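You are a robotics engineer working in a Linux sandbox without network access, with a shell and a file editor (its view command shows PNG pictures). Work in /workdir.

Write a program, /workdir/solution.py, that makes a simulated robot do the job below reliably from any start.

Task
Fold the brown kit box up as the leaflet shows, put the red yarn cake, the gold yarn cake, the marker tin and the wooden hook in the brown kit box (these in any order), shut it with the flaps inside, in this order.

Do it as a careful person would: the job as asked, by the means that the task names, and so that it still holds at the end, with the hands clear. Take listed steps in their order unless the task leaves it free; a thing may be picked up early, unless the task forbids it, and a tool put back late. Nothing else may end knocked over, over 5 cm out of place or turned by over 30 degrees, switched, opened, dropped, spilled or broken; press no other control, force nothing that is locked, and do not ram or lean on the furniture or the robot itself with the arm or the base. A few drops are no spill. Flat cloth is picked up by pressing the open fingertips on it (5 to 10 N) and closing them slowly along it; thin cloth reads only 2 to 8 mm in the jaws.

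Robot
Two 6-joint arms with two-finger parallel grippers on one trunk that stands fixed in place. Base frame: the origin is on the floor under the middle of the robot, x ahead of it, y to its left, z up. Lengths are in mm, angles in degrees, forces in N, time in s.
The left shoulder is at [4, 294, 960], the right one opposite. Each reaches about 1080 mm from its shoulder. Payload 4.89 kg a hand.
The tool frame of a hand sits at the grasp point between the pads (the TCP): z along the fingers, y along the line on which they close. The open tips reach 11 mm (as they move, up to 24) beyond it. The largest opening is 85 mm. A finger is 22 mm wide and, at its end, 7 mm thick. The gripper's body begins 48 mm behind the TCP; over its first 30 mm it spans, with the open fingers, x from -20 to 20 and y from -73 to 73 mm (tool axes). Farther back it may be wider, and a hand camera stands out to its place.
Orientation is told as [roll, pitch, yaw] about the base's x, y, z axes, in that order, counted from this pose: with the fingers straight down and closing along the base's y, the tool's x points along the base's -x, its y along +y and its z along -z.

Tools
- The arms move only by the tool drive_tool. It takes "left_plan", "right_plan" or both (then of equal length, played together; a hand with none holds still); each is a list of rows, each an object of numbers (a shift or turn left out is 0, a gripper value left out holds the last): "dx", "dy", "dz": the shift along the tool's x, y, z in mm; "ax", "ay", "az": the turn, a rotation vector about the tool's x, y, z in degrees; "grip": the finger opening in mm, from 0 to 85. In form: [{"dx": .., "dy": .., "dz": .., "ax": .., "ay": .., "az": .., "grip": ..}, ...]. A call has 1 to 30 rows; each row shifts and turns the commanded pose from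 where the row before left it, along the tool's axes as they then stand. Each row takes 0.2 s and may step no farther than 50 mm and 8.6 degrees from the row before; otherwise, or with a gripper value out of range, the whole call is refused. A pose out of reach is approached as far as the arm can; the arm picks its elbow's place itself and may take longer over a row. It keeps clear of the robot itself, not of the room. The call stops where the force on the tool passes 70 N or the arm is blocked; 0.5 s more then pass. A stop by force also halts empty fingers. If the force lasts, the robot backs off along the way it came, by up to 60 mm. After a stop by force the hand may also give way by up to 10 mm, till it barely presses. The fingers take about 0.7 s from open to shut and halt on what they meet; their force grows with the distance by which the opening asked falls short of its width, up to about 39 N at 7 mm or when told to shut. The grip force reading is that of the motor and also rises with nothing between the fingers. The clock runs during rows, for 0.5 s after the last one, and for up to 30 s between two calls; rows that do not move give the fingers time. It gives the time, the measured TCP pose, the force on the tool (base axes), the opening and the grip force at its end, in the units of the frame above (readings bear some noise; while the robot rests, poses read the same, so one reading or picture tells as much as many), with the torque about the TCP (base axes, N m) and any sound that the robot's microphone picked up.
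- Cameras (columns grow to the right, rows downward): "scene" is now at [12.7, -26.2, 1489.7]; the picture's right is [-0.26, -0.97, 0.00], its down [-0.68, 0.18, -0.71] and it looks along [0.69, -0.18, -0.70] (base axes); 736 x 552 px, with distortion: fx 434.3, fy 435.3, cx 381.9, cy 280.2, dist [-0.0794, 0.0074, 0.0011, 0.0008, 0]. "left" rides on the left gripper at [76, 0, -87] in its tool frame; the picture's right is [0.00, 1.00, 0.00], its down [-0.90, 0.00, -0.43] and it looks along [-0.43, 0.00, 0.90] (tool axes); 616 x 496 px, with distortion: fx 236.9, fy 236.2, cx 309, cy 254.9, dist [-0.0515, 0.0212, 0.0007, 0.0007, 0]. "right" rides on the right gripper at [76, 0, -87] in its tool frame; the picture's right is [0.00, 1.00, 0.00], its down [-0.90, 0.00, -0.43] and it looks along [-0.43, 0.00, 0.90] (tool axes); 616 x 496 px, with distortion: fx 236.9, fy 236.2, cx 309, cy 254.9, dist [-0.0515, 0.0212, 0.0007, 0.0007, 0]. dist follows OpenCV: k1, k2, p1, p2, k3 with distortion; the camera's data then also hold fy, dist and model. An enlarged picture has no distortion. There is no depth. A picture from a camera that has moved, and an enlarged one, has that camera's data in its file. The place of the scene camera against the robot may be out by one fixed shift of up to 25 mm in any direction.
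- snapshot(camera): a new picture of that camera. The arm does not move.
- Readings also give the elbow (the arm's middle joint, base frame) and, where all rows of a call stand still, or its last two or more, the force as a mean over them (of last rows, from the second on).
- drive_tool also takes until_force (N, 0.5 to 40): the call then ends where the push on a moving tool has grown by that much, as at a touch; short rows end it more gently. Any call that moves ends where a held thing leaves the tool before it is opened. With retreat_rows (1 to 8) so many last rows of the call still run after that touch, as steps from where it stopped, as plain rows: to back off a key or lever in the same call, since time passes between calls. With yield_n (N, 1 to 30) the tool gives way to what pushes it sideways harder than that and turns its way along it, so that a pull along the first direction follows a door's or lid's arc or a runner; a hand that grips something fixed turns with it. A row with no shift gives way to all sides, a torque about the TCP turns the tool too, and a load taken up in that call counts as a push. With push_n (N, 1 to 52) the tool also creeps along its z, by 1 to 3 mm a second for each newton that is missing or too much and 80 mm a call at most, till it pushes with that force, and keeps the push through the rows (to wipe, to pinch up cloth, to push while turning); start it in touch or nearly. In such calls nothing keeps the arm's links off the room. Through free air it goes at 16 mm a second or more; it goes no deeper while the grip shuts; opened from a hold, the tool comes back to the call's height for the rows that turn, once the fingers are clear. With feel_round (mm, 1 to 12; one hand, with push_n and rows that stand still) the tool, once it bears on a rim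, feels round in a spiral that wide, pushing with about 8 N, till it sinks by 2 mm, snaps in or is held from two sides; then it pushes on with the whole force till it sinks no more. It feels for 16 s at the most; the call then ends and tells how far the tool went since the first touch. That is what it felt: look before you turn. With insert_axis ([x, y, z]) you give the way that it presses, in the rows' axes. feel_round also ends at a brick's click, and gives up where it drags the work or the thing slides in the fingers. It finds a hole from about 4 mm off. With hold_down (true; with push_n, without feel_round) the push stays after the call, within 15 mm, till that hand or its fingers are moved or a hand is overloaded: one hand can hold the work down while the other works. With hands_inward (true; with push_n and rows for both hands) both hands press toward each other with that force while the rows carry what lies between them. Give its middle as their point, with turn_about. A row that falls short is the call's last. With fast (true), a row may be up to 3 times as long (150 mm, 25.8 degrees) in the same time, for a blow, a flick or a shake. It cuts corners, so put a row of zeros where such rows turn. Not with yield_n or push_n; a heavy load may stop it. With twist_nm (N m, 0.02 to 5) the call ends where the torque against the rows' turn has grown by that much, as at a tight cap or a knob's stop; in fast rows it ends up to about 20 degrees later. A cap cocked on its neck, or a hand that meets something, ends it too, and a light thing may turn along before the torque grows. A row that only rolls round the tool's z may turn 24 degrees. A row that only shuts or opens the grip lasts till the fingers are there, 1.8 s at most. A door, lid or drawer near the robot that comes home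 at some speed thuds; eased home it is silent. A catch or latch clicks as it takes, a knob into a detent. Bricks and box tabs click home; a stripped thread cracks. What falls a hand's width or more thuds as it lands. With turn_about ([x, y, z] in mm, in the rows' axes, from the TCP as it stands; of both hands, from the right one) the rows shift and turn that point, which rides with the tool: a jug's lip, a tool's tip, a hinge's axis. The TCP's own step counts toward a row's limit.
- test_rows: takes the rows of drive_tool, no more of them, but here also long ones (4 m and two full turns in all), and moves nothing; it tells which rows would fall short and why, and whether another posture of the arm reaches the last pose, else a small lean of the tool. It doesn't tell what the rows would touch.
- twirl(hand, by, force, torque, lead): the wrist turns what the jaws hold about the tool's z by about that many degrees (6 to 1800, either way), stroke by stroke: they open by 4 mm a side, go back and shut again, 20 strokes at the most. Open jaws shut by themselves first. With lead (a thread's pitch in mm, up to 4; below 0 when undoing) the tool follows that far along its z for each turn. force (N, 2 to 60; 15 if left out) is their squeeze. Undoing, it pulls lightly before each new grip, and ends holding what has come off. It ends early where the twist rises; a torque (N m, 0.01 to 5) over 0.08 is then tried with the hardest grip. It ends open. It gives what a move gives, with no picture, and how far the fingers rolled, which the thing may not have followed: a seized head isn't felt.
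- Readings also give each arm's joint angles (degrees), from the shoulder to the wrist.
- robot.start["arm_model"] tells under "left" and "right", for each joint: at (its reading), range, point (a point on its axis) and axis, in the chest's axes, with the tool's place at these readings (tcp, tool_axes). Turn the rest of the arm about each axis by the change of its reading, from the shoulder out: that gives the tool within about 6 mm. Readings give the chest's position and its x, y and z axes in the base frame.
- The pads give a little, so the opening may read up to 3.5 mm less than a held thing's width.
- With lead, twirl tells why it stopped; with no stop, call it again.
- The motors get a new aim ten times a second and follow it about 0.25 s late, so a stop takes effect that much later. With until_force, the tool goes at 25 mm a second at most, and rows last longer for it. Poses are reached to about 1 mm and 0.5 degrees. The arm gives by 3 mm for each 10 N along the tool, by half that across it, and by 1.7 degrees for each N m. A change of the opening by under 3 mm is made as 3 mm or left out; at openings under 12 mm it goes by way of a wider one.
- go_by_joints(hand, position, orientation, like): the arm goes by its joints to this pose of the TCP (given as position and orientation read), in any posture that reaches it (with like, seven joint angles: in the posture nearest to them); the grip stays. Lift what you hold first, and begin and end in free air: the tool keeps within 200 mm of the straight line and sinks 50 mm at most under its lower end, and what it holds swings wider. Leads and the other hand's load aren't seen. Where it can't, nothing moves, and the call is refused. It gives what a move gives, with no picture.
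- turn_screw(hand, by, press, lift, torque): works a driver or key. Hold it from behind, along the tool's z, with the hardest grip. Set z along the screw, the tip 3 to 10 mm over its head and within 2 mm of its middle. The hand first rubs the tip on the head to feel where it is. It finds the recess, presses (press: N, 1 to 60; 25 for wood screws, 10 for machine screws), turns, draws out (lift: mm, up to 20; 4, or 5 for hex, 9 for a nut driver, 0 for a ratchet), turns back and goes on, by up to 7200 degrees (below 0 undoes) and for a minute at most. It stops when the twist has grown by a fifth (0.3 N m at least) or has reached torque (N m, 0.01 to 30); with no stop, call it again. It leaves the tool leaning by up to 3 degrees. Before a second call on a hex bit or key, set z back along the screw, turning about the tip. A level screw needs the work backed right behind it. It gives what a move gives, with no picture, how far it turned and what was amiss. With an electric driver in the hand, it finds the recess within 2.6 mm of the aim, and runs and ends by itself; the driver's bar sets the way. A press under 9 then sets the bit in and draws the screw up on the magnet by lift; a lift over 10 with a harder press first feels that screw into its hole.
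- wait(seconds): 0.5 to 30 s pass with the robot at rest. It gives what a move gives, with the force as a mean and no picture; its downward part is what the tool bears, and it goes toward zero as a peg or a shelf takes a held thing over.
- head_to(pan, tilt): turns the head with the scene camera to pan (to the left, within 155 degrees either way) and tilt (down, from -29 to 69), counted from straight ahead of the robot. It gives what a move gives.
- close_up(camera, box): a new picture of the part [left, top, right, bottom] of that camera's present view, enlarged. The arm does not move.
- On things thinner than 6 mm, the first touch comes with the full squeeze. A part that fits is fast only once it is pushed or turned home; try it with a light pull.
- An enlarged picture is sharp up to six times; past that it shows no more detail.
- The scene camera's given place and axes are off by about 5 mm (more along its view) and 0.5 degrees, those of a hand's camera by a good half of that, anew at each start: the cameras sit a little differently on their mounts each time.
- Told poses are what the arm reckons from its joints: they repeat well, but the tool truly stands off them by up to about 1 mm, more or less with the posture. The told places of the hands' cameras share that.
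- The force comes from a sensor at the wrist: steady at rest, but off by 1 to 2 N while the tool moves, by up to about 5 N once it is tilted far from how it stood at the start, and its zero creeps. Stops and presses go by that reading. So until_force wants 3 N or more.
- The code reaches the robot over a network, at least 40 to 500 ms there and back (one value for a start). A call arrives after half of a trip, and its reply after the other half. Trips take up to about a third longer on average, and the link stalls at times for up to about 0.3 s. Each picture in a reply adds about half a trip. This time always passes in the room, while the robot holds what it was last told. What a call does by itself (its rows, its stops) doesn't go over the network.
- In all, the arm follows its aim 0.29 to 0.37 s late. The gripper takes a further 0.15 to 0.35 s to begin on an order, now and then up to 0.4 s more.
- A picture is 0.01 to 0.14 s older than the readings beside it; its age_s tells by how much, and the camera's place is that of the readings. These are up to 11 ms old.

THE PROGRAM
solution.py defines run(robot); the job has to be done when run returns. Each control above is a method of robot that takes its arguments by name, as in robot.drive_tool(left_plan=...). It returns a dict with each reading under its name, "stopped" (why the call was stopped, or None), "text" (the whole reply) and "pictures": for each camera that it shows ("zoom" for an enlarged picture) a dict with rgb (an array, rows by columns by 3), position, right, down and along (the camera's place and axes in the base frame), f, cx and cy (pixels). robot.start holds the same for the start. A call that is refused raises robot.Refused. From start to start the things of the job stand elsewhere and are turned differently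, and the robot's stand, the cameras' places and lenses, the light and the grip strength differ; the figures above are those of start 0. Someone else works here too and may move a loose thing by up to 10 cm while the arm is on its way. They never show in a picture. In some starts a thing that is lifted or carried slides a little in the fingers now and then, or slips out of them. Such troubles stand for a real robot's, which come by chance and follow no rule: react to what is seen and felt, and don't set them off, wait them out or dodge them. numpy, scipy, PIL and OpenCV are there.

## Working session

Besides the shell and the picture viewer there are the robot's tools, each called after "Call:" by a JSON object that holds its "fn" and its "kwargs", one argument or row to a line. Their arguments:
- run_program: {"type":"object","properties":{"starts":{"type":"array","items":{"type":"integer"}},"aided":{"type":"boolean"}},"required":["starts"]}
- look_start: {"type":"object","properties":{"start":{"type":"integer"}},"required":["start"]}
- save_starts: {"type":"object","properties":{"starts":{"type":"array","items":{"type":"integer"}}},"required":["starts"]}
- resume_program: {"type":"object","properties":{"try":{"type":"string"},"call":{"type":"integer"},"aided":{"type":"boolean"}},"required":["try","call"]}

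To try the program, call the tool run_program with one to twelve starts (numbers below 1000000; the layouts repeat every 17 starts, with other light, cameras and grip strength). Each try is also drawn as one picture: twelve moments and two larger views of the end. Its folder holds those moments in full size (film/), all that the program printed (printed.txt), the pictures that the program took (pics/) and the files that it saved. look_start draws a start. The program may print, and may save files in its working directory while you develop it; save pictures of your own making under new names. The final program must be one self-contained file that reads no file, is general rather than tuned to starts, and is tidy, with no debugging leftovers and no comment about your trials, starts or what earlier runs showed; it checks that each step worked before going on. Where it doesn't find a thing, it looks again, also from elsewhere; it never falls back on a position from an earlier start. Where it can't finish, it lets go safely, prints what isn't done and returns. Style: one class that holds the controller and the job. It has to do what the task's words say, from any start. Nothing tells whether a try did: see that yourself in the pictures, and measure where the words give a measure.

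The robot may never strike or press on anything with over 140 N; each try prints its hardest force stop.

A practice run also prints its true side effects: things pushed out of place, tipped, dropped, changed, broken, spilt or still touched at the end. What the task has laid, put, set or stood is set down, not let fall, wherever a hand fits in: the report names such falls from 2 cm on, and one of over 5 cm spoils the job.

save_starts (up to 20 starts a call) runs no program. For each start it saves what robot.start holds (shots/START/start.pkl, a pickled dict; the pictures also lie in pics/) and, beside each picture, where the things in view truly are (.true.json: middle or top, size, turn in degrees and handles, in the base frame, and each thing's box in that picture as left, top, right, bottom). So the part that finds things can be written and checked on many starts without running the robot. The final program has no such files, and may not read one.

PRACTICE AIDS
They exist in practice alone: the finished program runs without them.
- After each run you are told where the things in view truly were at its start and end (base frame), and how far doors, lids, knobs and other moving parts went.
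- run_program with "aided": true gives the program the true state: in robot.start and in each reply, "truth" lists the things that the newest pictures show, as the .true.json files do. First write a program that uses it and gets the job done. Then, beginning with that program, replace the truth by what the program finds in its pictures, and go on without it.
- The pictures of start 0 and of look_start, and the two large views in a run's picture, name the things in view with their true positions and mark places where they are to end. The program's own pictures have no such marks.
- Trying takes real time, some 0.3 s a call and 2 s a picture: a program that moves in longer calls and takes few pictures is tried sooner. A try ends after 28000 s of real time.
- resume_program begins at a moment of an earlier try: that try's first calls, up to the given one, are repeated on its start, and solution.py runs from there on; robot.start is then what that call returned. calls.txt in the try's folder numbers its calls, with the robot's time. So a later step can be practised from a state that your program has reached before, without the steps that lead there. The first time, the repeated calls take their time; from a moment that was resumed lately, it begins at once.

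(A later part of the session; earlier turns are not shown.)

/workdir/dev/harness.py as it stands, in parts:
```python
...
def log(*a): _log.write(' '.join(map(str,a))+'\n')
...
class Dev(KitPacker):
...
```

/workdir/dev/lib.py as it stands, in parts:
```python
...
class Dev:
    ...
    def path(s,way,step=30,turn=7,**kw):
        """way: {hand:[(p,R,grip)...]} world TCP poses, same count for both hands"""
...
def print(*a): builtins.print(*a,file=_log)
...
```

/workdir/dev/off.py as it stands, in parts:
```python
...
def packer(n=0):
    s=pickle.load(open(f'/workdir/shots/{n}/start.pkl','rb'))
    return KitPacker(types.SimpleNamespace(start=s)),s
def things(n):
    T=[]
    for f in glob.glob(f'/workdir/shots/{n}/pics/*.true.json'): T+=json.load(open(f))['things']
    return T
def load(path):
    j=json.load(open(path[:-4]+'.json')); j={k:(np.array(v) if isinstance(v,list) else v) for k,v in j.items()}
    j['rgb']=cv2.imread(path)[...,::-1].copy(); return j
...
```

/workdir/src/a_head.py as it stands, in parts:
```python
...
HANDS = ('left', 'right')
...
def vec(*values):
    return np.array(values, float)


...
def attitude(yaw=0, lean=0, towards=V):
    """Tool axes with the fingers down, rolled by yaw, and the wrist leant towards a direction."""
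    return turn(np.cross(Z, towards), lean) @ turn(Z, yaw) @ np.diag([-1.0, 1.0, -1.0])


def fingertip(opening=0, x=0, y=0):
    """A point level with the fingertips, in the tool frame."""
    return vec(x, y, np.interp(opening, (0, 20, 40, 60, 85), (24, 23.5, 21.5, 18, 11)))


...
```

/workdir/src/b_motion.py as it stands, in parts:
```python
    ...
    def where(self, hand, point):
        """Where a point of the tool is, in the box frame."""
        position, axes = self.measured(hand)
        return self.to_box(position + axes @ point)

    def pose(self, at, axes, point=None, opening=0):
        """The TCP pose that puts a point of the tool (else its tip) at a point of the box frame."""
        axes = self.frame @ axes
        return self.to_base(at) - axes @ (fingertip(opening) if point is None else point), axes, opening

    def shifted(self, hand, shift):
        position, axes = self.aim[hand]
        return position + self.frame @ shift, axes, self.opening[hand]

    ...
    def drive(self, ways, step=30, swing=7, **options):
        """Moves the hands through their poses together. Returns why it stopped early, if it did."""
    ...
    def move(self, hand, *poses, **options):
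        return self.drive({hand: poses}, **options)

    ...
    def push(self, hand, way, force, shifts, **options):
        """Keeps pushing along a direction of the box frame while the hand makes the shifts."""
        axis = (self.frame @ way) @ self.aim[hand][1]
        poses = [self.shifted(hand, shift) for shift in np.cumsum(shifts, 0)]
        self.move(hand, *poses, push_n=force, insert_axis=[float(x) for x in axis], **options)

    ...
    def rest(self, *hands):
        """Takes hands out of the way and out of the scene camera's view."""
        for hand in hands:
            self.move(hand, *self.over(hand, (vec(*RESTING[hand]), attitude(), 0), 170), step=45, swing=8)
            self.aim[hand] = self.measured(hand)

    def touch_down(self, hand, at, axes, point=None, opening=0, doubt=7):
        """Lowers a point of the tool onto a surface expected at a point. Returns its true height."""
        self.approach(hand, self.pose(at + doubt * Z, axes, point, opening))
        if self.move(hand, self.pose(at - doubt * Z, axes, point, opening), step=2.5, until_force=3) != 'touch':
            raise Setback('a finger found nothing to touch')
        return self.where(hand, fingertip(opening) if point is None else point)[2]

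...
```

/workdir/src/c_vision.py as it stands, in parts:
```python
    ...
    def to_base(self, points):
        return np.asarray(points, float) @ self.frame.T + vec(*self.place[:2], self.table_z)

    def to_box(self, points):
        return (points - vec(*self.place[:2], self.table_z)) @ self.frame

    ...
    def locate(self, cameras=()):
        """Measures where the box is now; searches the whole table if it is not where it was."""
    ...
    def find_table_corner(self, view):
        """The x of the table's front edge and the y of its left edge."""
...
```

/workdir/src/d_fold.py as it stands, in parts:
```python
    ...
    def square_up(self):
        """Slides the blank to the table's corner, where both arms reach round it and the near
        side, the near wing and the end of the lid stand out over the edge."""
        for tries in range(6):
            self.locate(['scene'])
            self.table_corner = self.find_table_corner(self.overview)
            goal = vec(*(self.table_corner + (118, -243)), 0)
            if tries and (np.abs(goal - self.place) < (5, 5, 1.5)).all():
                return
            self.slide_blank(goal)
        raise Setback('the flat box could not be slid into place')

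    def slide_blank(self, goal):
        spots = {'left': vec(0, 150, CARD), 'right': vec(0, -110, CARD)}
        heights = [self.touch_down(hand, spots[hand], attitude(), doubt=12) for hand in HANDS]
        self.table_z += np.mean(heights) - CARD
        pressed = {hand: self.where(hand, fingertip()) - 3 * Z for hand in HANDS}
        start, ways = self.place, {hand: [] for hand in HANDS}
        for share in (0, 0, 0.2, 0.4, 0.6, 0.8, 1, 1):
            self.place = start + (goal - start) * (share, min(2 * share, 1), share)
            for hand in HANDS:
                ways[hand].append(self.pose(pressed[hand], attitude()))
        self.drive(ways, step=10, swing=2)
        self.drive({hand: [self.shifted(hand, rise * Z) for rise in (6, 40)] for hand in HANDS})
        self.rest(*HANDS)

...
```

```bash
cd /workdir; ./pr | cut -c1-200 | head -90; ls runs/037*; ls runs/037*/pics | head -30
```

```text
runs/037_start1
== find_blank call 0 t=0 
1 rest<find_blank L[399.5 479.5 236.3] F[0.3 0.6 0.6]
2 rest<find_blank R[330.2 -559.3 235.3] F[0.3 0.1 0.3]
3 find_blank head_to
4 find_blank wait
5 picture<find_blank snapshot
 FIT 0.96 place[779.7 6.8 27.7] moved[-5.3 1.8 -0.3] err[-1.3 10.8 -0.3] scene[-0. 7.9 8.2 0.4 -0. 0.]
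== square_up call 5 t=8 
6 picture<close_up close_up
 FIT 0.99 place[779. 5.6 27.7] moved[-0.7 -1.2 -0.] err[-2. 9.6 -0.3] scene[-0. 7.4 7.7 0.3 -0. 0.]
7 approach<touch_down L[-0.3 152.2 87.] F[-0.1 0.3 0.2]
8 settle<approach L[-1. 152.4 11.1] F[-0. 0.4 0.7]
9 settle<approach L[0.4 150.4 15.4] F[0.1 0.3 0.4]
10 touch_down<slide_blank L[0.3 150.5 3.5] F[0.2 0.2 1.] STOP touch
11 approach<touch_down R[-0.4 -109.5 91.4] F[-0.1 -0.3 0.4]
12 settle<approach R[-0.1 -110.3 15.2] F[-0.1 0. 0.8]
13 settle<approach R[-0.2 -110.3 15.4] F[0.3 0.4 0.7]
14 touch_down<slide_blank R[-0.1 -110.4 2.7] F[0.2 -0.7 1.3] STOP touch
15 slide_blank<square_up L[1.3 150.7 3.1] F[2.4 0.5 8.4] R[1.6 -109.6 2.5] F[4.6 -0.9 8.4]
16 slide_blank<square_up L[0.5 150.7 40.2] F[-0.3 0.5 -0.1] R[-0.7 -109.5 38.8] F[0. 0.1 -0.2]
17 rest<slide_blank L[-266.5 364.1 235.5] F[-0.2 0.3 0.]
18 rest<slide_blank R[-338.9 -673.8 235.7] F[0.2 0.2 0.]
19 picture<close_up close_up
 FIT 0.07 place[697.9 119.1 0.5] moved[30.7 3.5 0.5] err[-8.1 44.1 -12.5] scene[-0. -14.7 -15.2 0.3 -0.2 0.2]
20 picture<locate snapshot
21 picture<close_up close_up
 FIT 0.80 place[704.1 84.7 12.4] moved[-30.9 -10.3 -0.1] err[-1.9 9.7 -0.6] scene[0. 4.7 4.9 0.2 0. -0.]
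22 approach<touch_down L[-2. 150.3 88.8] F[-0.7 0.4 0.4]
23 settle<approach L[-2.5 150.8 12.6] F[-0.3 0.5 0.6]
24 settle<approach L[-0.6 150.2 14.7] F[-0.9 0.4 0.1]
25 touch_down<slide_blank L[-0.4 150.1 3.2] F[0.4 0.3 1.3] STOP touch
26 approach<touch_down R[0.4 -110.3 90.5] F[0.3 0. 0.2]
27 settle<approach R[0.4 -110.5 14.9] F[0.6 -0.2 0.9]
28 settle<approach R[0.1 -110.4 14.8] F[0.1 -0.1 0.7]
29 touch_down<slide_blank R[0.2 -110.4 2.6] F[0.7 0.4 1.6] STOP touch
30 slide_blank<square_up L[0.5 150. 3.3] F[0.9 0. 8.] R[0.8 -110.2 2.7] F[4. -0.3 6.1]
31 slide_blank<square_up L[-0.5 150. 40.5] F[-0.2 0.2 -0.4] R[-0. -110.3 39.6] F[-0.6 0.2 -0.2]
32 rest<slide_blank L[-265.3 363.2 235.4] F[-0.2 0.3 0.]
33 rest<slide_blank R[-337.1 -676. 232.] F[0.2 0.5 0.1]
34 picture<close_up close_up
 FIT 0.74 place[683.2 109. 6.5] moved[17. -7.6 6.5] err[-1.8 9. -0.5] scene[0. 4.7 4.9 0.2 0.1 -0.]
35 approach<touch_down L[-0.5 151.1 90.] F[0. 0.9 0.1]
36 settle<approach L[-1.3 151.1 14.4] F[0.3 0.3 0.6]
37 settle<approach L[0.7 150.1 15.3] F[-0.3 0.2 0.3]
38 touch_down<slide_blank L[0.6 150.3 3.3] F[-0.4 0.3 1.2] STOP touch
39 approach<touch_down R[-1.5 -109.3 90.1] F[0. 0.1 0.1]
40 settle<approach R[-0.4 -109.3 14.1] F[0.3 -0. 1.]
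41 settle<approach R[-0.9 -110.4 15.4] F[0.3 0.2 0.7]
42 touch_down<slide_blank R[-0.9 -110.4 2.6] F[0.1 -0.1 1.5] STOP touch
43 slide_blank<square_up L[0.4 149.8 3.1] F[-2.9 -0.4 8.2] R[0.4 -110.5 2.8] F[4. -0.1 5.3]
44 slide_blank<square_up L[-0.2 149.7 39.9] F[-0.2 0.4 0.] R[-1.1 -110.5 39.7] F[-0.5 0.3 0.2]
45 rest<slide_blank L[-267.3 362.8 236.3] F[-0.1 0. 0.2]
46 rest<slide_blank R[-335. -678.7 232.3] F[0.1 0.4 0.4]
47 picture<close_up close_up
 FIT 0.68 place[676.9 115.1 3.8] moved[9.5 -1.9 3.8] err[-1.1 9.1 -0.2] scene[0. 5. 5.2 0.3 0. -0.]
48 approach<touch_down L[-0.5 151.1 89.] F[-0.2 0.6 0.7]
49 settle<approach L[-0.8 151.6 13.1] F[-0.3 0.5 0.8]
50 settle<approach L[-0.1 150.1 15.1] F[-0.6 0.3 0.5]
51 touch_down<slide_blank L[-0.1 150. 3.5] F[-0.1 0.2 1.7] STOP touch
52 approach<touch_down R[0.1 -110.1 90.9] F[0.1 -0. 0.6]
53 settle<approach R[0.5 -110.1 15.3] F[0.7 -0.2 0.9]
54 settle<approach R[0.5 -110.1 15.4] F[0.3 -0.1 1.]
55 touch_down<slide_blank R[0.5 -109.9 2.6] F[0.3 0.5 1.5] STOP touch
56 slide_blank<square_up L[0.1 149.5 3.2] F[-1.3 -1.9 7.6] R[1.7 -110.2 2.7] F[3.9 -0.1 6.2]
57 slide_blank<square_up L[-0.1 149.5 40.7] F[-0.5 0.3 -0.2] R[0.3 -110.3 39.2] F[0.4 0.4 -0.2]
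58 rest<slide_blank L[-267.3 362.6 235.4] F[-0.2 0.2 0.2]
59 rest<slide_blank R[-337.7 -675.6 236.5] F[0. 0.1 0.3]
60 picture<close_up close_up
 FIT 0.67 place[674.7 116. 2.8] moved[7.6 -1.1 2.8] err[-0.3 8. -0.2] scene[0. 5.3 5.5 0.3 0.1 -0.1]
61 approach<touch_down L[-0.7 149.3 90.] F[-0.3 0.7 0.3]
62 settle<approach L[-1.5 149.4 14.1] F[-0.1 0.3 0.7]
63 settle<approach L[0.4 150.1 14.9] F[-0.8 0.3 0.1]
64 touch_down<slide_blank L[0.4 150.1 3.4] F[-0.1 0. 1.3] STOP touch
65 approach<touch_down R[0.2 -110. 90.6] F[0.5 0.2 0.4]
66 settle<approach R[0.7 -110. 14.7] F[-0.2 0.3 0.8]
67 settle<approach R[0.5 -109.9 14.8] F[0.1 0.1 0.9]
68 touch_down<slide_blank R[0.2 -109.9 2.8] F[0.1 0.2 0.7] STOP touch
69 slide_blank<square_up L[0.7 149.6 3.1] F[0.8 0.2 7.2] R[1.4 -110.6 2.7] F[2.9 -0.6 5.7]
70 slide_blank<square_up L[0.2 149.5 40.2] F[-0.2 0.3 -0.1] R[-0. -110.5 39.4] F[0.5 0.5 -0.4]
71 rest<slide_blank L[-266.9 363.1 235.8] F[0. -0.1 0.3]
72 rest<slide_blank R[-338.4 -673.8 237.2] F[1. 0.4 0.3]
73 picture<close_up close_up
 FIT 0.66 place[673.6 116.3 2.6] moved[6.7 0.3 2.6] err[-0.4 8.3 -0.4] scene[0. 5. 5.1 0.3 0.1 -0.1]
74 approach<touch_down L[-1.2 149.8 88.4] F[-0.8 0.1 0.6]
75 settle<approach L[-1.9 150.1 12.6] F[-0.4 0.2 1.]
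76 settle<approach L[-0.6 150.8 14.6] F[-0.3 -0.1 0.1]
77 touch_down<slide_blank L[-0.5 150.8 3.4] F[0. 0.1 1.2] STOP touch
78 approach<touch_down R[-0.2 -109.6 91.4] F[-0.1 -0.2 0.6]
79 settle<approach R[-0.2 -109.5 15.7] F[0. 0.6 0.4]
calls.txt
film
film.png
log.txt
notes.pkl
pics
printed.txt
solution.py
state_find_blank.pkl
state_square_up.pkl
000_left.json
000_left.png
000_right.json
000_right.png
000_scene.json
000_scene.png
006_scene.json
006_scene.png
007_zoom.json
007_zoom.png
024_zoom.json
024_zoom.png
025_scene.json
025_scene.png
026_zoom.json
026_zoom.png
043_zoom.json
043_zoom.png
060_zoom.json
060_zoom.png
077_zoom.json
077_zoom.png
093_zoom.json
093_zoom.png
109_zoom.json
109_zoom.png
```

```bash
cd /workdir; grep -n "slide" dev/*.py | head; grep -n -A22 "def slide" dev/lib.py; cat dev/off.py; cat sheet; cat pr
```

```text
dev/e5.py:3:    slide(d,'left',(678,75),0)
dev/lib.py:141:def slide(d,h,O,yaw):
141:def slide(d,h,O,yaw):
142-    R=ori(0); at=V(0,50,0)
143-    d.go(h,at+Z*80,R,85); d.go(h,at+Z*12,R); d.go(h,at-Z*3,R,until_force=3)
144-    still(d,h,3,push_n=14)
145-    p,Q=d.cmd[h]; B=rotm(Z,yaw); T=B@d.B.T
146-    q=V(*O,740)+T@(p-d.O)
147-    d.path({h:[(q,T@Q,None),(q,T@Q,None)]},step=12,turn=3,push_n=14); d.st('slid',[h])
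148-    lift(d,h,80); d.setbox(); print(d.O)
149-def fold(d,h,hinge,n,L,top,yaw,deep=.7,N=13):
150-    n=V(*n,0); hinge=V(*hinge,1.5); az=math.degrees(math.atan2(-n[1],-n[0]))
151-    R=ori(yaw,6,az); off=n*11+Z*1.1
152-    def P(s,z): return hinge+n*s+Z*(z-1.5)+off
153-    d.go(h,P(L+6,90),R,0); settle(d,h,P(L+6,6),R)
154-    d.go(h,P(L+6,-deep),R); d.go(h,P(L+1,-deep),R)
155-    kw=dict(push_n=N,insert_axis=axis(R,-n))
156-    rel(d,h,[(0,0,0)]*3,**kw); d.st('push',[h])
157-    s0=(tipof(d,h)-off-hinge)@n-L
158-    rel(d,h,[Z*L/20.8-n*.3*k for k in range(10)],**kw); d.st('lift',[h]); resync(d,h)
159-    def at(phi):
160-        a=math.radians(phi); down=np.interp(phi,[55,90],[deep+2,12])
161-        if phi<=96: return P(s0+L*math.cos(a)+1.5*math.sin(a)-np.interp(phi,[30,60],[3,1]),1.5+L*math.sin(a)-1.5*math.cos(a)-down)
162-        r=L-12
163-        return P(s0+r*math.cos(a)+1.5*math.sin(a),1.5+r*math.sin(a)-1.5*math.cos(a))
import pickle,json,glob,sys,time,numpy as np,cv2,types
np.set_printoptions(precision=1,suppress=True,linewidth=200)
ns={}
parts=sorted(glob.glob('/workdir/src/*.py'))
exec(compile(''.join(open(p).read() for p in parts),'src','exec'),ns)
globals().update({k:v for k,v in ns.items() if not k.startswith('__')})
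if not hasattr(KitPacker,'measured'): KitPacker.measured=lambda s,h:None
def packer(n=0):
    s=pickle.load(open(f'/workdir/shots/{n}/start.pkl','rb'))
    return KitPacker(types.SimpleNamespace(start=s)),s
def things(n):
    T=[]
    for f in glob.glob(f'/workdir/shots/{n}/pics/*.true.json'): T+=json.load(open(f))['things']
    return T
def load(path):
    j=json.load(open(path[:-4]+'.json')); j={k:(np.array(v) if isinstance(v,list) else v) for k,v in j.items()}
    j['rgb']=cv2.imread(path)[...,::-1].copy(); return j
def overlay(k,view,rgb,s=1):
    im=cv2.resize(rgb,None,fx=s,fy=s,interpolation=cv2.INTER_CUBIC)
    p,n,d=k.outline(view)
    for x,y in k.pixels(view,k.rays(view,k.to_base(p))): cv2.circle(im,(int((x+.5)*s*16-8),int((y+.5)*s*16-8)),12,(255,0,0),-1,cv2.LINE_AA,4)
    return im
#!/usr/bin/env python3
import sys,glob,re
from PIL import Image
d=sorted(glob.glob('/workdir/runs/*'),key=lambda s:int(re.search(r'runs/(\d+)',s).group(1)))[-1]
ims=[Image.open(n if '/' in n else f'{d}/{n}.png') for n in sys.argv[1:]]
w,h=ims[0].size; c=2 if len(ims)<=4 else 3; s=1 if len(ims)<=4 else .75; w,h=int(w*s),int(h*s)
S=Image.new('RGB',(w*c,h*((len(ims)+c-1)//c)))
for i,m in enumerate(ims): S.paste(m.resize((w,h)),(i%c*w,i//c*h))
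S.save('/workdir/pics/sheet.png')
#!/bin/bash
# pr [run-number]  -> log without blanks
cd /workdir; if [ -n "$1" ]; then d=$(ls -d runs/$(printf %03d $1)_*); else d=$(ls -d runs/* | sort -V | tail -1); fi; echo $d
sed 's/  */ /g; s/\[ /[/g; s/ \]/]/g' $d/log.txt
```

View /workdir/runs/037_start1/pics/109_zoom.png

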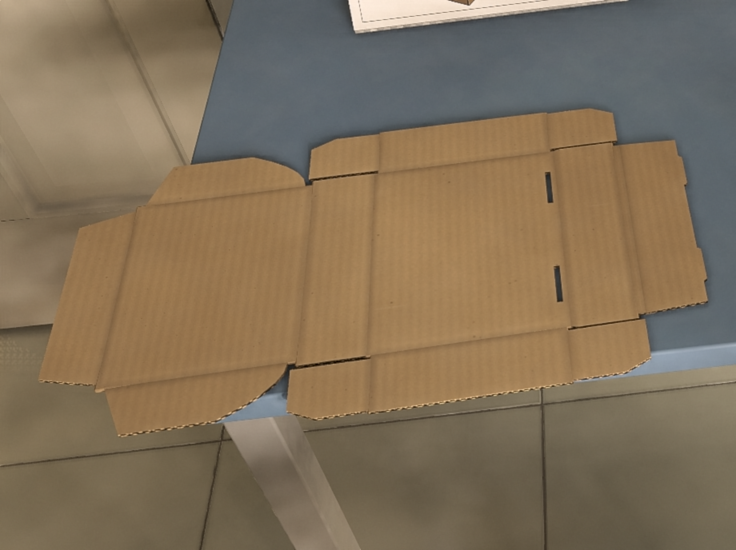

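```bash
cd /workdir; cat > dev/x1.py <<'E'

def _sq(s):
    s.locate(['scene'])
    base=s.place.copy()
    def two(goal,op,depth,step,spots):
        for h in HANDS: s.touch_down(h,spots[h],attitude(),opening=op,doubt=12)
        pressed={h:s.where(h,fingertip(op))-depth*Z for h in HANDS}
        start,ways=s.place,{h:[] for h in HANDS}
        for share in (0,0,0,.2,.4,.6,.8,1,1):
            s.place=start+(goal-start)*share
            for h in HANDS: ways[h].append(s.pose(pressed[h],attitude(),opening=op))
        s.drive(ways,step=step,swing=3)
        s.drive({h:[s.shifted(h,r*Z) for r in (depth+3,40)] for h in HANDS}); s.rest(*HANDS)
    def one(goal,N,yaw,v):
        s.touch_down('left',vec(0,v,3),attitude(yaw),opening=85,doubt=12)
        s.push('left',-Z,N,[0*Z]*3)
        at=s.to_box(s.aim['left'][0]+s.aim['left'][1]@fingertip(85)); at[:2]=0,v; s.place=goal.copy()
        p=s.pose(at,attitude(yaw),opening=85)
        s.move('left',p,p,step=12,swing=3,push_n=N)
        s.move('left',s.shifted('left',40*Z)); s.rest('left')
    sp={'left':vec(0,150,3),'right':vec(0,-110,3)}; sp2={'left':vec(0,200,3),'right':vec(0,-30,3)}
    A=base+(-70,60,-20)
    for name,f in (('two shut 8',lambda g:two(g,0,8,10,sp)),('two open 6',lambda g:two(g,60,6,10,sp2)),('one 14',lambda g:one(g,14,0,20)),('one 25',lambda g:one(g,25,0,20)),('two shut 3 floor',lambda g:two(g,0,3,10,sp2)),('two open 3 fast',lambda g:two(g,60,3,25,sp2))):
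        g=A if np.linalg.norm(s.place-A)>np.linalg.norm(s.place-base) else base
        log('VAR',name,g-s.place); f(g.copy()); s.locate(); log('RESULT',name,s.place-g)
_sq.__name__='square_up'; Dev.square_up=_sq
E
./mk 37 square_up --last square_up --extra x1.py
```

```text
037_start1 call 5
```

Call:
{"fn": "resume_program", "kwargs": {
  "try": "037_start1",
  "call": 5,
  "aided": true
}}

```text
start 1: the program ran to its end; ended at 176 s after 72 calls; force stops 0; side effects: none; picture: runs/038_start1/film.png
truly, at the start (base frame, mm): brown kit box middle [781.0, -4.0, 741.0], turned 28.0 degrees; yarn cake middle [667.0, -223.0, 756.0], turned -73.0 degrees; brown kit box inside top [780.0, -2.0, 743.0], turned 28.0 degrees; yarn cake middle [881.0, -308.0, 756.0], turned 94.0 degrees; marker tin middle [761.0, -300.0, 749.0], turned -92.0 degrees; wooden hook middle [714.0, -360.0, 748.0], turned 170.0 degrees; brown kit box lid middle [688.0, 172.0, 741.0], turned to 0.0 degrees (shut 90.0, open 0.0); brown kit box lid flap middle [645.0, 254.0, 741.0], turned to 0.0 degrees (shut 90.0, open 0.0); brown kit box right lid wing middle [785.0, 227.0, 741.0], turned to 0.0 degrees (shut 90.0, open 0.0); brown kit box back wall middle [733.0, 87.0, 741.0], turned to -0.0 degrees (shut 90.0, open 0.0); brown kit box left lid wing middle [588.0, 123.0, 741.0], turned to 0.0 degrees (shut 90.0, open 0.0); brown kit box right back ear middle [841.0, 143.0, 741.0], turned to 0.0 degrees (shut 90.0, open 0.0); brown kit box left back ear middle [626.0, 29.0, 741.0], turned to 0.0 degrees (shut 90.0, open 0.0); brown kit box right side middle [889.0, 53.0, 741.0], turned to 0.0 degrees (shut 90.0, open 0.0); brown kit box left side middle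 [673.0, -61.0, 741.0], turned to 0.0 degrees (shut 90.0, open 0.0); crown band middle [686.0, -695.0, 774.0], turned -90.0 degrees
truly, at the end (base frame, mm): brown kit box middle [760.0, 17.0, 741.0], turned 22.0 degrees; yarn cake middle [667.0, -223.0, 756.0], turned -73.0 degrees; brown kit box inside top [759.0, 19.0, 743.0], turned 22.0 degrees; yarn cake middle [881.0, -308.0, 756.0], turned 94.0 degrees; marker tin middle [761.0, -300.0, 749.0], turned -92.0 degrees; wooden hook middle [714.0, -360.0, 748.0], turned 170.0 degrees; brown kit box lid flap middle [650.0, 288.0, 742.0], turned to 0.5 degrees (shut 90.0, open 0.0); brown kit box left lid wing middle [580.0, 163.0, 742.0], turned to 0.5 degrees (shut 90.0, open 0.0); crown band middle [686.0, -695.0, 774.0], turned -90.0 degrees
truly, parts that move: brown kit box lid turns from 90 (shut) to 0 (open) degrees: 0 at the start, -0.3 to 0.1 on the way, 0 at the end; brown kit box lid flap turns from 90 (shut) to 0 (open) degrees: 0 at the start, 0 to 0.5 on the way, 0.5 at the end; brown kit box right lid wing turns from 90 (shut) to 0 (open) degrees: 0 at the start, 0 to 0.6 on the way, 0.5 at the end; brown kit box back wall turns from 90 (shut) to 0 (open) degrees: -0 at the start, -0.2 to 0.3 on the way, 0 at the end; brown kit box left lid wing turns from 90 (shut) to 0 (open) degrees: 0 at the start, 0 to 0.5 on the way, 0.5 at the end; brown kit box right back ear turns from 90 (shut) to 0 (open) degrees: 0 at the start, 0 to 0.4 on the way, 0.3 at the end; brown kit box left back ear turns from 90 (shut) to 0 (open) degrees: 0 at the start, 0 to 0.3 on the way, 0.3 at the end; brown kit box right side turns from 90 (shut) to 0 (open) degrees: 0 at the start, 0 to 0.4 on the way, 0.4 at the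 end
```

```bash
cd /workdir; ./pr | grep -E "VAR|RESULT|two<|one<|push|FAIL|Error" | cut -c1-200
```

```text
VAR two shut 8 [-70. 60. -20.]
16 two<<lambda> L[1.8 146.8 2.9] F[-1.1 -5.8 16.5] R[3.6 -111.2 2.5] F[5.8 -4. 14.9]
17 two<<lambda> L[-0.3 149.7 35.5] F[-0.7 0.3 -0.2] R[0.2 -109. 35.] F[0.1 0.3 -0.2]
RESULT two shut 8 [16.9 -13.7 6.4]
VAR two open 6 [53.1 -46.3 13.6]
29 two<<lambda> L[2.1 200.7 4.1] F[3.1 4.6 10.3] g62 R[0.2 -29. 3.4] F[-1.9 3.1 9.9] g61
30 two<<lambda> L[-0.3 199.9 34.6] F[0. 0.2 -0.1] g60 R[0.3 -30.1 33.9] F[0.1 0. -0.2] g60 STOP stopped in row 3 (left hand): the held thing left the tool; the comman
RESULT two open 6 [-14.5 17.4 -4.2]
VAR one 14 [-55.5 42.6 -15.8]
38 push<one L[-0.1 19.3 3.] F[-4.2 2.1 13.9] g86
39 one<<lambda> L[0.4 19. 2.2] F[3.5 -2.7 14.2] g86
40 one<<lambda> L[-2.5 20.7 33.5] F[0. 0.3 -0.4] g85 STOP stopped in row 2 (left hand): the held thing left the tool; the comman
RESULT one 14 [11.9 -17.9 9.5]
VAR one 25 [58.1 -42.1 10.5]
47 push<one L[0.1 19.5 2.9] F[-6.4 3.6 23.3] g86
48 one<<lambda> L[-1.4 24.4 2.] F[-3.4 9.6 23.6] g87
49 one<<lambda> L[-1.9 23.2 30.1] F[0.3 0.8 0.1] g85 STOP stopped in row 2 (left hand): the held thing left the tool; the comman
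RESULT one 25 [-14.3 11.3 -5.4]
VAR two shut 3 floor [-55.7 48.7 -14.6]
60 two<<lambda> L[-0.4 199.1 3.1] F[-0.5 -3.2 7.3] R[0.4 -30.6 2.6] F[2.9 -1.9 6.5]
61 two<<lambda> L[0.1 200.4 40.5] F[-0.1 -0.1 0.1] R[-0.4 -29.9 38.9] F[0.3 -0.2 0.2]
RESULT two shut 3 floor [20. -13.4 6.6]
VAR two open 3 fast [50. -46.6 13.4]
73 two<<lambda> L[0.5 200.4 4.1] F[1. 3.6 8.1] g61 R[0. -30.5 3.6] F[-0.9 2.3 7.1] g60
74 two<<lambda> L[-0.6 199.9 41.5] F[-0.5 0.1 -0.2] g60 R[0.1 -30.2 40.6] F[0.6 -0.2 0.1] g60
RESULT two open 3 fast [-20.8 19.9 -5.8]
```

```bash
cd /workdir; python3 - <<'E'
s=open('dev/x1.py').read()
i=s.index("    for name,f in"); j=s.index("_sq.__name__")
s=s[:i]+'''    for name,d,depth,step,lean in (('d8 s10',(-15,0,0),8,10,0),('d8 s10',(0,15,0),8,10,0),('d8 s10',(0,0,-5),8,10,0),('d8 s3',(-40,0,0),8,3,0),('d8 s25',(40,0,0),8,25,0),('d16 s10',(-40,0,0),16,10,0),('d16 s10',(0,40,0),16,10,0),('d8 s10',(0,-40,0),8,10,0),):
        g=s.place+d
        log('VAR',name,g-s.place); two(g.copy(),0,depth,step,sp); s.locate(); log('RESULT',name,s.place-g)
'''+s[j:]
open('dev/x1.py','w').write(s)
E
./mk 37 square_up --last square_up --extra x1.py
```

```text
037_start1 call 5
```

Call:
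{"fn": "resume_program", "kwargs": {
  "try": "037_start1",
  "call": 5
}}

```text
start 1: the program ran to its end; ended at 266 s after 106 calls; force stops 0; side effects: none; picture: runs/039_start1/film.png
truly, at the start (base frame, mm): brown kit box middle [781.0, -4.0, 741.0], turned 28.0 degrees; yarn cake middle [667.0, -223.0, 756.0], turned -73.0 degrees; brown kit box inside top [780.0, -2.0, 743.0], turned 28.0 degrees; yarn cake middle [881.0, -308.0, 756.0], turned 94.0 degrees; marker tin middle [761.0, -300.0, 749.0], turned -92.0 degrees; wooden hook middle [714.0, -360.0, 748.0], turned 170.0 degrees; brown kit box lid middle [688.0, 172.0, 741.0], turned to 0.0 degrees (shut 90.0, open 0.0); brown kit box lid flap middle [645.0, 254.0, 741.0], turned to 0.0 degrees (shut 90.0, open 0.0); brown kit box right lid wing middle [785.0, 227.0, 741.0], turned to 0.0 degrees (shut 90.0, open 0.0); brown kit box back wall middle [733.0, 87.0, 741.0], turned to -0.0 degrees (shut 90.0, open 0.0); brown kit box left lid wing middle [588.0, 123.0, 741.0], turned to 0.0 degrees (shut 90.0, open 0.0); brown kit box right back ear middle [841.0, 143.0, 741.0], turned to 0.0 degrees (shut 90.0, open 0.0); brown kit box left back ear middle [626.0, 29.0, 741.0], turned to 0.0 degrees (shut 90.0, open 0.0); brown kit box right side middle [889.0, 53.0, 741.0], turned to 0.0 degrees (shut 90.0, open 0.0); brown kit box left side middle [673.0, -61.0, 741.0], turned to 0.0 degrees (shut 90.0, open 0.0); crown band middle [686.0, -695.0, 774.0], turned -90.0 degrees
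truly, at the end (base frame, mm): brown kit box middle [749.0, 7.0, 742.0], turned 26.0 degrees; yarn cake middle [667.0, -223.0, 756.0], turned -73.0 degrees; brown kit box inside top [748.0, 8.0, 743.0], turned 26.0 degrees; yarn cake middle [881.0, -308.0, 756.0], turned 94.0 degrees; marker tin middle [761.0, -300.0, 749.0], turned -92.0 degrees; wooden hook middle [714.0, -360.0, 748.0], turned 170.0 degrees; brown kit box lid flap middle [621.0, 269.0, 742.0], turned to 1.0 degrees (shut 90.0, open 0.0)
truly, parts that move: brown kit box lid turns from 90 (shut) to 0 (open) degrees: 0 at the start, 0 to 0.1 on the way, -0 at the end; brown kit box lid flap turns from 90 (shut) to 0 (open) degrees: 0 at the start, 0 to 1.1 on the way, 1 at the end; brown kit box right lid wing turns from 90 (shut) to 0 (open) degrees: 0 at the start, 0 to 0.8 on the way, 0.8 at the end; brown kit box back wall turns from 90 (shut) to 0 (open) degrees: -0 at the start, -0.1 to -0 on the way, 0 at the end; brown kit box left lid wing turns from 90 (shut) to 0 (open) degrees: 0 at the start, 0 to 1.1 on the way, 1.1 at the end; brown kit box right back ear turns from 90 (shut) to 0 (open) degrees: 0 at the start, 0 to 0.1 on the way, 0.1 at the end; brown kit box left back ear turns from 90 (shut) to 0 (open) degrees: 0 at the start, 0 to 0.1 on the way, 0.1 at the end; brown kit box right side turns from 90 (shut) to 0 (open) degrees: 0 at the start, 0 to 0.1 on the way, 0.1 at the end
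```

```bash
cd /workdir; ./pr | grep -E "VAR|RESULT|two<|one<|push|FAIL|Error" | grep -v "two<.*F.*0\.[0-9]\]$" | cut -c1-200
```

```text
VAR d8 s10 [-15. 0. 0.]
16 two<_sq L[3.1 148.4 3.1] F[5.6 -1.4 14.8] R[2.8 -111.5 2.5] F[5.1 -3.5 12.6]
17 two<_sq L[-0.5 150.9 35.4] F[0.4 0.3 -0.2] R[-0.2 -109.4 34.4] F[-0. -0.2 0.]
RESULT d8 s10 [4.3 -0.3 -0.]
VAR d8 s10 [0. 15. 0.]
29 two<_sq L[-0.4 147.2 3.1] F[-2.7 -4.9 14.5] R[0.4 -112.8 2.5] F[-2.4 -5.3 14.2]
RESULT d8 s10 [1.2 -3.6 -0.1]
VAR d8 s10 [0. 0. -5.]
RESULT d8 s10 [0.6 -0.3 2.6]
VAR d8 s3 [-40. 0. 0.]
55 two<_sq L[4. 147.8 3.2] F[5.8 -1.2 14.8] R[3.4 -112.6 2.5] F[5.6 -3.1 13.1]
RESULT d8 s3 [8.4 -0.6 0.1]
VAR d8 s25 [40. 0. 0.]
68 two<_sq L[-1.3 150.2 3.1] F[-5.7 4. 17.] R[-0.6 -108.8 2.5] F[-6. 2.8 14.6]
RESULT d8 s25 [-2.9 -0.2 0.3]
VAR d16 s10 [-40. 0. 0.]
81 two<_sq L[7.1 146.9 3.] F[9.6 -4.6 30.3] R[6.5 -112.7 2.2] F[10.6 -6. 24.9]
RESULT d16 s10 [7. -0.4 -0.1]
VAR d16 s10 [0. 40. 0.]
94 two<_sq L[-0.2 143.8 2.8] F[-6.3 -8.8 30.6] R[0.7 -115.6 2.3] F[-4.3 -11.7 26.4]
RESULT d16 s10 [2.7 -6.8 0.1]
VAR d8 s10 [0. -40. 0.]
107 two<_sq L[2.4 152.3 3.] F[3.1 6.4 16.2] R[1.7 -107.5 2.4] F[2.8 5.8 13.2]
RESULT d8 s10 [1.2 7.2 -0.]
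```

```bash
cd /workdir; python3 - <<'E'
s=open('src/d_fold.py').read()
s=s.replace('''        pressed = {hand: self.where(hand, fingertip()) - 3 * Z for hand in HANDS}
        start, ways = self.place, {hand: [] for hand in HANDS}
        for share in (0, 0, 0.2, 0.4, 0.6, 0.8, 1, 1):
            self.place = start + (goal - start) * (share, min(2 * share, 1), share)
''','''        pressed = {hand: self.where(hand, fingertip()) - 8 * Z for hand in HANDS}
        start, ways = self.place, {hand: [] for hand in HANDS}
        with_slip = 1.15 * (goal - start) + np.clip(goal - start, (-2.5, -2.5, -1.5), (2.5, 2.5, 1.5))
        for share in (0, 0, 0, 0.2, 0.4, 0.6, 0.8, 1, 1):
            self.place = start + with_slip * (share, min(2 * share, 1), share)
''').replace('''for rise in (6, 40)] for hand in HANDS})
''','''for rise in (12, 50)] for hand in HANDS})
        self.place = goal
''')
s=s.replace('''            self.locate(['scene'])
            self.table_corner = self.find_table_corner(self.overview)
            goal = vec(*(self.table_corner + (118, -243)), 0)
            if tries and (np.abs(goal - self.place) < (5, 5, 1.5)).all():
                return
            self.slide_blank(goal)
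''','''            if tries and (np.abs(goal - self.place) < (5, 5, 1.5)).all():
                return
            self.slide_blank(goal)
            self.locate()
''').replace('''        for tries in range(6):
''','''        self.locate(['scene'])
        goal = vec(*(self.find_table_corner(self.overview) + (118, -243)), 0)
        for tries in range(8):
''')
open('src/d_fold.py','w').write(s)
E
./mk
```

```text
(no output)
```

Call:
{"fn": "run_program", "kwargs": {
  "starts": [1],
  "aided": true
}}

```text
start 1: the program ran to its end; ended at 259 s after 111 calls; force stops 0; side effects: none; picture: runs/040_start1/film.png
truly, at the start (base frame, mm): brown kit box middle [781.0, -4.0, 741.0], turned 28.0 degrees; yarn cake middle [667.0, -223.0, 756.0], turned -73.0 degrees; brown kit box inside top [780.0, -2.0, 743.0], turned 28.0 degrees; yarn cake middle [881.0, -308.0, 756.0], turned 94.0 degrees; marker tin middle [761.0, -300.0, 749.0], turned -92.0 degrees; wooden hook middle [714.0, -360.0, 748.0], turned 170.0 degrees; brown kit box lid middle [688.0, 172.0, 741.0], turned to 0.0 degrees (shut 90.0, open 0.0); brown kit box lid flap middle [645.0, 254.0, 741.0], turned to 0.0 degrees (shut 90.0, open 0.0); brown kit box right lid wing middle [785.0, 227.0, 741.0], turned to 0.0 degrees (shut 90.0, open 0.0); brown kit box back wall middle [733.0, 87.0, 741.0], turned to -0.0 degrees (shut 90.0, open 0.0); brown kit box left lid wing middle [588.0, 123.0, 741.0], turned to 0.0 degrees (shut 90.0, open 0.0); brown kit box right back ear middle [841.0, 143.0, 741.0], turned to 0.0 degrees (shut 90.0, open 0.0); brown kit box left back ear middle [626.0, 29.0, 741.0], turned to 0.0 degrees (shut 90.0, open 0.0); brown kit box right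 side middle [889.0, 53.0, 741.0], turned to 0.0 degrees (shut 90.0, open 0.0); brown kit box left side middle [673.0, -61.0, 741.0], turned to 0.0 degrees (shut 90.0, open 0.0); crown band middle [686.0, -695.0, 774.0], turned -90.0 degrees
truly, at the end (base frame, mm): brown kit box middle [675.0, 106.0, 742.0], turned 2.0 degrees; yarn cake middle [667.0, -223.0, 756.0], turned -73.0 degrees; brown kit box inside top [675.0, 107.0, 743.0], turned 2.0 degrees; yarn cake middle [881.0, -308.0, 756.0], turned 94.0 degrees; marker tin middle [761.0, -300.0, 749.0], turned -92.0 degrees; wooden hook middle [714.0, -360.0, 748.0], turned 170.0 degrees; brown kit box left lid wing middle [556.0, 303.0, 742.0], turned to 0.6 degrees (shut 90.0, open 0.0); brown kit box lid flap middle [663.0, 397.0, 742.0], turned to 0.7 degrees (shut 90.0, open 0.0); brown kit box left back ear middle [549.0, 202.0, 742.0], turned to -0.0 degrees (shut 90.0, open 0.0); brown kit box lid middle [667.0, 305.0, 741.0], turned to 0.1 degrees (shut 90.0, open 0.0); crown band middle [686.0, -695.0, 774.0], turned -90.0 degrees
truly, parts that move: brown kit box lid turns from 90 (shut) to 0 (open) degrees: 0 at the start, 0 to 0.1 on the way, 0.1 at the end; brown kit box lid flap turns from 90 (shut) to 0 (open) degrees: 0 at the start, 0 to 0.7 on the way, 0.7 at the end; brown kit box right lid wing turns from 90 (shut) to 0 (open) degrees: 0 at the start, 0 to 0.7 on the way, 0.6 at the end; brown kit box back wall turns from 90 (shut) to 0 (open) degrees: -0 at the start, -0.1 to -0 on the way, -0.1 at the end; brown kit box left lid wing turns from 90 (shut) to 0 (open) degrees: 0 at the start, 0 to 0.7 on the way, 0.6 at the end; brown kit box right back ear turns from 90 (shut) to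 0 (open) degrees: 0 at the start, 0 to 0 on the way, -0 at the end; brown kit box left back ear turns from 90 (shut) to 0 (open) degrees: 0 at the start, 0 to 0 on the way, -0 at the end; brown kit box right side turns from 90 (shut) to 0 (open) degrees: 0 at the start, 0 to 0.2 on the way, 0.2 at the end
                                                        ~~~~~~~^^^
  File "solution.py", line 803, in stage
    step()
    ~~~~^^
  File "solution.py", line 457, in square_up
    raise Setback('the flat box could not be slid into place')
<run_path>.Setback: the flat box could not be slid into place
```

```bash
cd /workdir; ./pr | grep -E "==|FIT|FAIL|Error|Setback|HEARD" | cut -c1-200
```

```text
== find_blank call 0 t=0 
 FIT 0.96 place[779.4 6.7 27.7] moved[-5.6 1.7 -0.3] err[-1.6 10.7 -0.3] scene[-0. 7.8 8.1 0.3 -0. 0.]
== square_up call 5 t=8 
 FIT 0.99 place[778.8 5.7 27.7] moved[-0.6 -1. -0.] err[-2.2 9.7 -0.3] scene[-0. 7.3 7.6 0.3 -0. 0.]
 FIT 0.73 place[688. 107.8 8.8] moved[20.9 -7.9 8.8] err[-2. 9.8 -0.2]
 FIT 0.68 place[677.7 117.2 4.1] moved[10.6 1.6 4.1] err[-2.3 9.2 0.1]
 FIT 0.67 place[674.9 115.1 2.7] moved[7.8 -0.6 2.7] err[-2.1 10.1 -0.3]
 FIT 0.68 place[674.4 115.3 2.5] moved[7.3 -0.4 2.5] err[-1.6 9.3 -0.5]
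 FIT 0.65 place[673.7 115.6 2.3] moved[6.6 -0.1 2.3] err[-2.3 9.6 -0.7]
 FIT 0.67 place[673.7 115.5 2.2] moved[6.6 -0.2 2.2] err[-2.3 9.5 0.2]
 FIT 0.67 place[673.8 115.5 2.2] moved[6.7 -0.1 2.2] err[-1.2 9.5 0.2]
 FIT 0.67 place[673.4 115.4 2.1] moved[6.3 -0.3 2.1] err[-1.6 9.4 0.1]
FAILED Traceback (most recent call last):
 raise Setback('the flat box could not be slid into place')
<run_path>.Setback: the flat box could not be slid into place
```

```bash
cd /workdir; ./pr | grep -E "slide_blank<square_up|FIT" | cut -c1-200; cat shots/1/pics/000_scene.true.json | python3 -c "
import json,sys
for t in json.load(sys.stdin)['things']: print(t['name'],t.get('centre'),t.get('size'),t.get('yaw'))"
```

```text
 FIT 0.96 place[779.4 6.7 27.7] moved[-5.6 1.7 -0.3] err[-1.6 10.7 -0.3] scene[-0. 7.8 8.1 0.3 -0. 0.]
 FIT 0.99 place[778.8 5.7 27.7] moved[-0.6 -1. -0.] err[-2.2 9.7 -0.3] scene[-0. 7.3 7.6 0.3 -0. 0.]
15 slide_blank<square_up L[4.2 149.8 2.8] F[3.8 1.1 16.2] R[4. -110.2 2.2] F[7.9 0.4 14.6]
16 slide_blank<square_up L[1.1 149.6 45.5] F[0.2 0.3 -0.3] R[-0.6 -110.7 44.] F[0.7 0.5 -0.4]
 FIT 0.73 place[688. 107.8 8.8] moved[20.9 -7.9 8.8] err[-2. 9.8 -0.2]
28 slide_blank<square_up L[-0.2 148.4 3.1] F[-5.4 -2.6 18.2] R[4. -110.3 2.4] F[7.5 0.4 13.4]
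29 slide_blank<square_up L[-0.3 149.3 45.] F[-0.1 0.5 -0.3] R[-0.5 -110.8 44.4] F[0.2 0.6 0.1]
 FIT 0.68 place[677.7 117.2 4.1] moved[10.6 1.6 4.1] err[-2.3 9.2 0.1]
41 slide_blank<square_up L[0.1 150.4 3.1] F[-6.6 3.3 18.3] R[3.7 -110.4 2.6] F[6.5 -0.7 13.8]
42 slide_blank<square_up L[-0.2 150. 45.6] F[-0.5 0.3 0.] R[-0.2 -109.8 44.4] F[0.4 -0.4 -0.9]
 FIT 0.67 place[674.9 115.1 2.7] moved[7.8 -0.6 2.7] err[-2.1 10.1 -0.3]
54 slide_blank<square_up L[0.9 148.1 2.9] F[-5.8 -1.8 18.4] R[4.4 -110.1 2.5] F[7.9 -2.2 13.4]
55 slide_blank<square_up L[0.3 149.4 45.5] F[-0.2 0.4 0.] R[0.1 -109.4 44.4] F[0. 0. -0.2]
 FIT 0.68 place[674.4 115.3 2.5] moved[7.3 -0.4 2.5] err[-1.6 9.3 -0.5]
67 slide_blank<square_up L[-0.7 149. 3.] F[-4.1 -2.2 18.9] R[4.3 -110.2 2.4] F[7.4 0.7 12.9]
68 slide_blank<square_up L[-0.9 150.4 45.3] F[-0.1 0.5 0.4] R[-0.3 -109.6 44.8] F[0. -0.3 -0.2]
 FIT 0.65 place[673.7 115.6 2.3] moved[6.6 -0.1 2.3] err[-2.3 9.6 -0.7]
80 slide_blank<square_up L[0.2 149.9 2.6] F[-7.7 1. 19.] R[3.8 -109.8 2.3] F[7.3 -0.3 12.8]
81 slide_blank<square_up L[-0. 149.8 45.3] F[0.1 0.5 0.] R[-0.5 -109.9 44.2] F[0.2 -0.1 0.1]
 FIT 0.67 place[673.7 115.5 2.2] moved[6.6 -0.2 2.2] err[-2.3 9.5 0.2]
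93 slide_blank<square_up L[-0.1 150.3 3.] F[-4.1 0.8 18.7] R[3.8 -109.8 2.8] F[7.2 -0.2 12.7]
94 slide_blank<square_up L[-0.2 150.1 45.5] F[-0.3 0.3 0.3] R[-0.2 -110.4 44.6] F[0. 0. -0.2]
 FIT 0.67 place[673.8 115.5 2.2] moved[6.7 -0.1 2.2] err[-1.2 9.5 0.2]
106 slide_blank<square_up L[0.5 149.9 2.9] F[-5. 0.5 18.9] R[4.4 -109.3 2.5] F[7.7 -0.3 12.5]
107 slide_blank<square_up L[0.4 149.9 45.4] F[-0.3 0.1 0.3] R[0.2 -109.3 44.7] F[0. -0.2 0.3]
 FIT 0.67 place[673.4 115.4 2.1] moved[6.3 -0.3 2.1] err[-1.6 9.4 0.1]
brown kit box [781.0, -4.0, 741.0] [193.0, 153.0, 3.0] 28.0
yarn cake [667.0, -223.0, 756.0] [47.0, 47.0, 32.0] -73.0
brown kit box inside None [166.0, 116.0] 28.0
yarn cake [881.0, -308.0, 756.0] [47.0, 47.0, 32.0] 94.0
marker tin [761.0, -300.0, 749.0] [42.0, 42.0, 19.0] -92.0
wooden hook [714.0, -360.0, 748.0] [137.0, 16.0, 17.0] 170.0
brown kit box lid [688.0, 172.0, 741.0] None None
brown kit box lid flap [645.0, 254.0, 741.0] None None
brown kit box right lid wing [785.0, 227.0, 741.0] None None
brown kit box back wall [733.0, 87.0, 741.0] None None
brown kit box left lid wing [588.0, 123.0, 741.0] None None
brown kit box right back ear [841.0, 143.0, 741.0] None None
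brown kit box left back ear [626.0, 29.0, 741.0] None None
brown kit box right side [889.0, 53.0, 741.0] None None
brown kit box left side [673.0, -61.0, 741.0] None None
crown band [686.0, -695.0, 774.0] [185.0, 185.0, 68.0] -90.0
```

```bash
cd /workdir; cat > /tmp/r.py <<'E'
import sys; sys.path.insert(0,'dev')
from off import *
for n in range(17):
    T=things(n); b=[t for t in T if t['name']=='brown kit box'][0]
    k,s=packer(n); k.place=vec(*b['centre'][:2],b['yaw'])
    L=k.to_base((0,190,0)); R=k.to_base((0,-150,0))
    its={(t['name'],tuple(t['centre'])) for t in T if t['name'] in('yarn cake','marker tin','wooden hook')}
    print(n,k.place,'L%.0f R%.0f'%(np.linalg.norm(L[:2]-(60,420)),np.linalg.norm(R[:2]-(60,-420))),s['chest position'],sorted(round(np.linalg.norm(np.array(c[:2])-(60,-420))) for _,c in its))
k,s=packer(0)
for h in HANDS: print(s['arm_model'][h])
E
python3 /tmp/r.py
```

```text
0 [763.  13. -21.] L805 R712 [0.1, -0.0, 959.9] [585, 647, 726, 792]
1 [781.  -4.  28.] L682 R841 [-0.1, 0.1, 960.2] [638, 657, 711, 829]
2 [779. -62.  16.] L731 R790 [0.1, 0.1, 960.1] [640, 651, 769, 949]
3 [831. -56.  22.] L761 R857 [0.1, -0.1, 959.9] [660, 728, 808, 840]
4 [ 758. -175.   21.] L756 R759 [0.0, -0.0, 960.0] [563, 597, 657, 755]
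5 [712. -63. -29.] L809 R622 [0.0, 0.1, 959.9] [578, 698, 882, 882]
6 [768. -53.  -4.] L775 R731 [-0.1, 0.1, 960.0] [563, 686, 726, 844]
7 [756. -64. -24.] L833 R672 [-0.1, 0.1, 959.8] [622, 721, 752, 843]
8 [787. -94.  -2.] L802 R743 [0.1, -0.1, 960.1] [634, 643, 750, 826]
9 [692. -36. -10.] L717 R650 [0.0, -0.1, 960.1] [580, 653, 773, 791]
10 [673.  12.  -8.] L676 R656 [-0.0, 0.1, 960.0] [587, 665, 776, 818]
11 [776.  46.   7.] L717 R800 [0.0, -0.1, 960.0] [651, 694, 758, 819]
12 [756.  13. -10.] L761 R728 [-0.0, 0.1, 960.1] [602, 615, 739, 836]
13 [ 708. -168.   33.] L693 R741 [0.0, 0.2, 960.1] [558, 725, 751, 786]
14 [ 717. -133.    0.] L751 R671 [0.1, -0.2, 960.0] [600, 633, 732, 871]
15 [705. -35. -17.] L752 R648 [-0.2, 0.1, 960.1] [592, 666, 704, 951]
16 [740. -11.  17.] L672 R771 [-0.2, 0.0, 960.2] [646, 648, 655, 763]
{'at': [24.02, 16.28, 0.0, 83.98, 100.26, 89.98, 24.02], 'range': [[-170.0, 170.0], [-95.0, 112.0], [0.0, 0.0], [2.0, 164.0], [-66.0, 273.0], [-170.0, 170.0], [-175.0, 175.0]], 'point': [[60.0, 420.0, 0.0], [3.8, 293.9, 0.0], [3.8, 293.9, 0.0], [166.0, 365.1, 408.0], [518.3, 208.1, 338.2], [466.6, 92.1, 338.2], [557.9, 51.4, 238.2]], 'axis': [[0.0, 0.0, -1.0], [0.407, 0.9134, 0.0], [0.0, 0.0, 0.0], [0.407, 0.9134, 0.0], [-0.407, -0.9134, 0.0], [0.9134, -0.407, 0.0], [0.0001, 0.0002, 1.0]], 'slides': [False, False, False, False, False, False, False], 'tcp': [557.9, 51.3, 96.1], 'tool_axes': [[-1.0, -0.0001, 0.0001], [-0.0001, 1.0, -0.0002], [-0.0001, -0.0002, -1.0]]}
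{'at': [-20.99, -13.29, 0.0, 121.4, 108.03, 89.94, -21.03], 'range': [[-170.0, 170.0], [-95.0, 112.0], [0.0, 0.0], [2.0, 164.0], [-66.0, 273.0], [-170.0, 170.0], [-175.0, 175.0]], 'point': [[60.0, -420.0, 0.0], [109.4, -291.2, 0.0], [109.4, -291.2, 0.0], [-28.7, -378.5, 413.6], [319.1, -511.9, 291.8], [364.6, -393.4, 291.8], [457.9, -429.0, 191.6]], 'axis': [[0.0, 0.0, 1.0], [0.3583, 0.9336, 0.0], [0.0, 0.0, 0.0], [0.3583, 0.9336, 0.0], [-0.3583, -0.9336, 0.0], [-0.9336, 0.3583, 0.0014], [-0.001, 0.0015, -1.0]], 'slides': [False, False, False, False, False, False, False], 'tcp': [457.7, -428.8, 49.6], 'tool_axes': [[-1.0, -0.0007, 0.001], [-0.0007, 1.0, 0.0015], [-0.001, 0.0015, -1.0]]}
```

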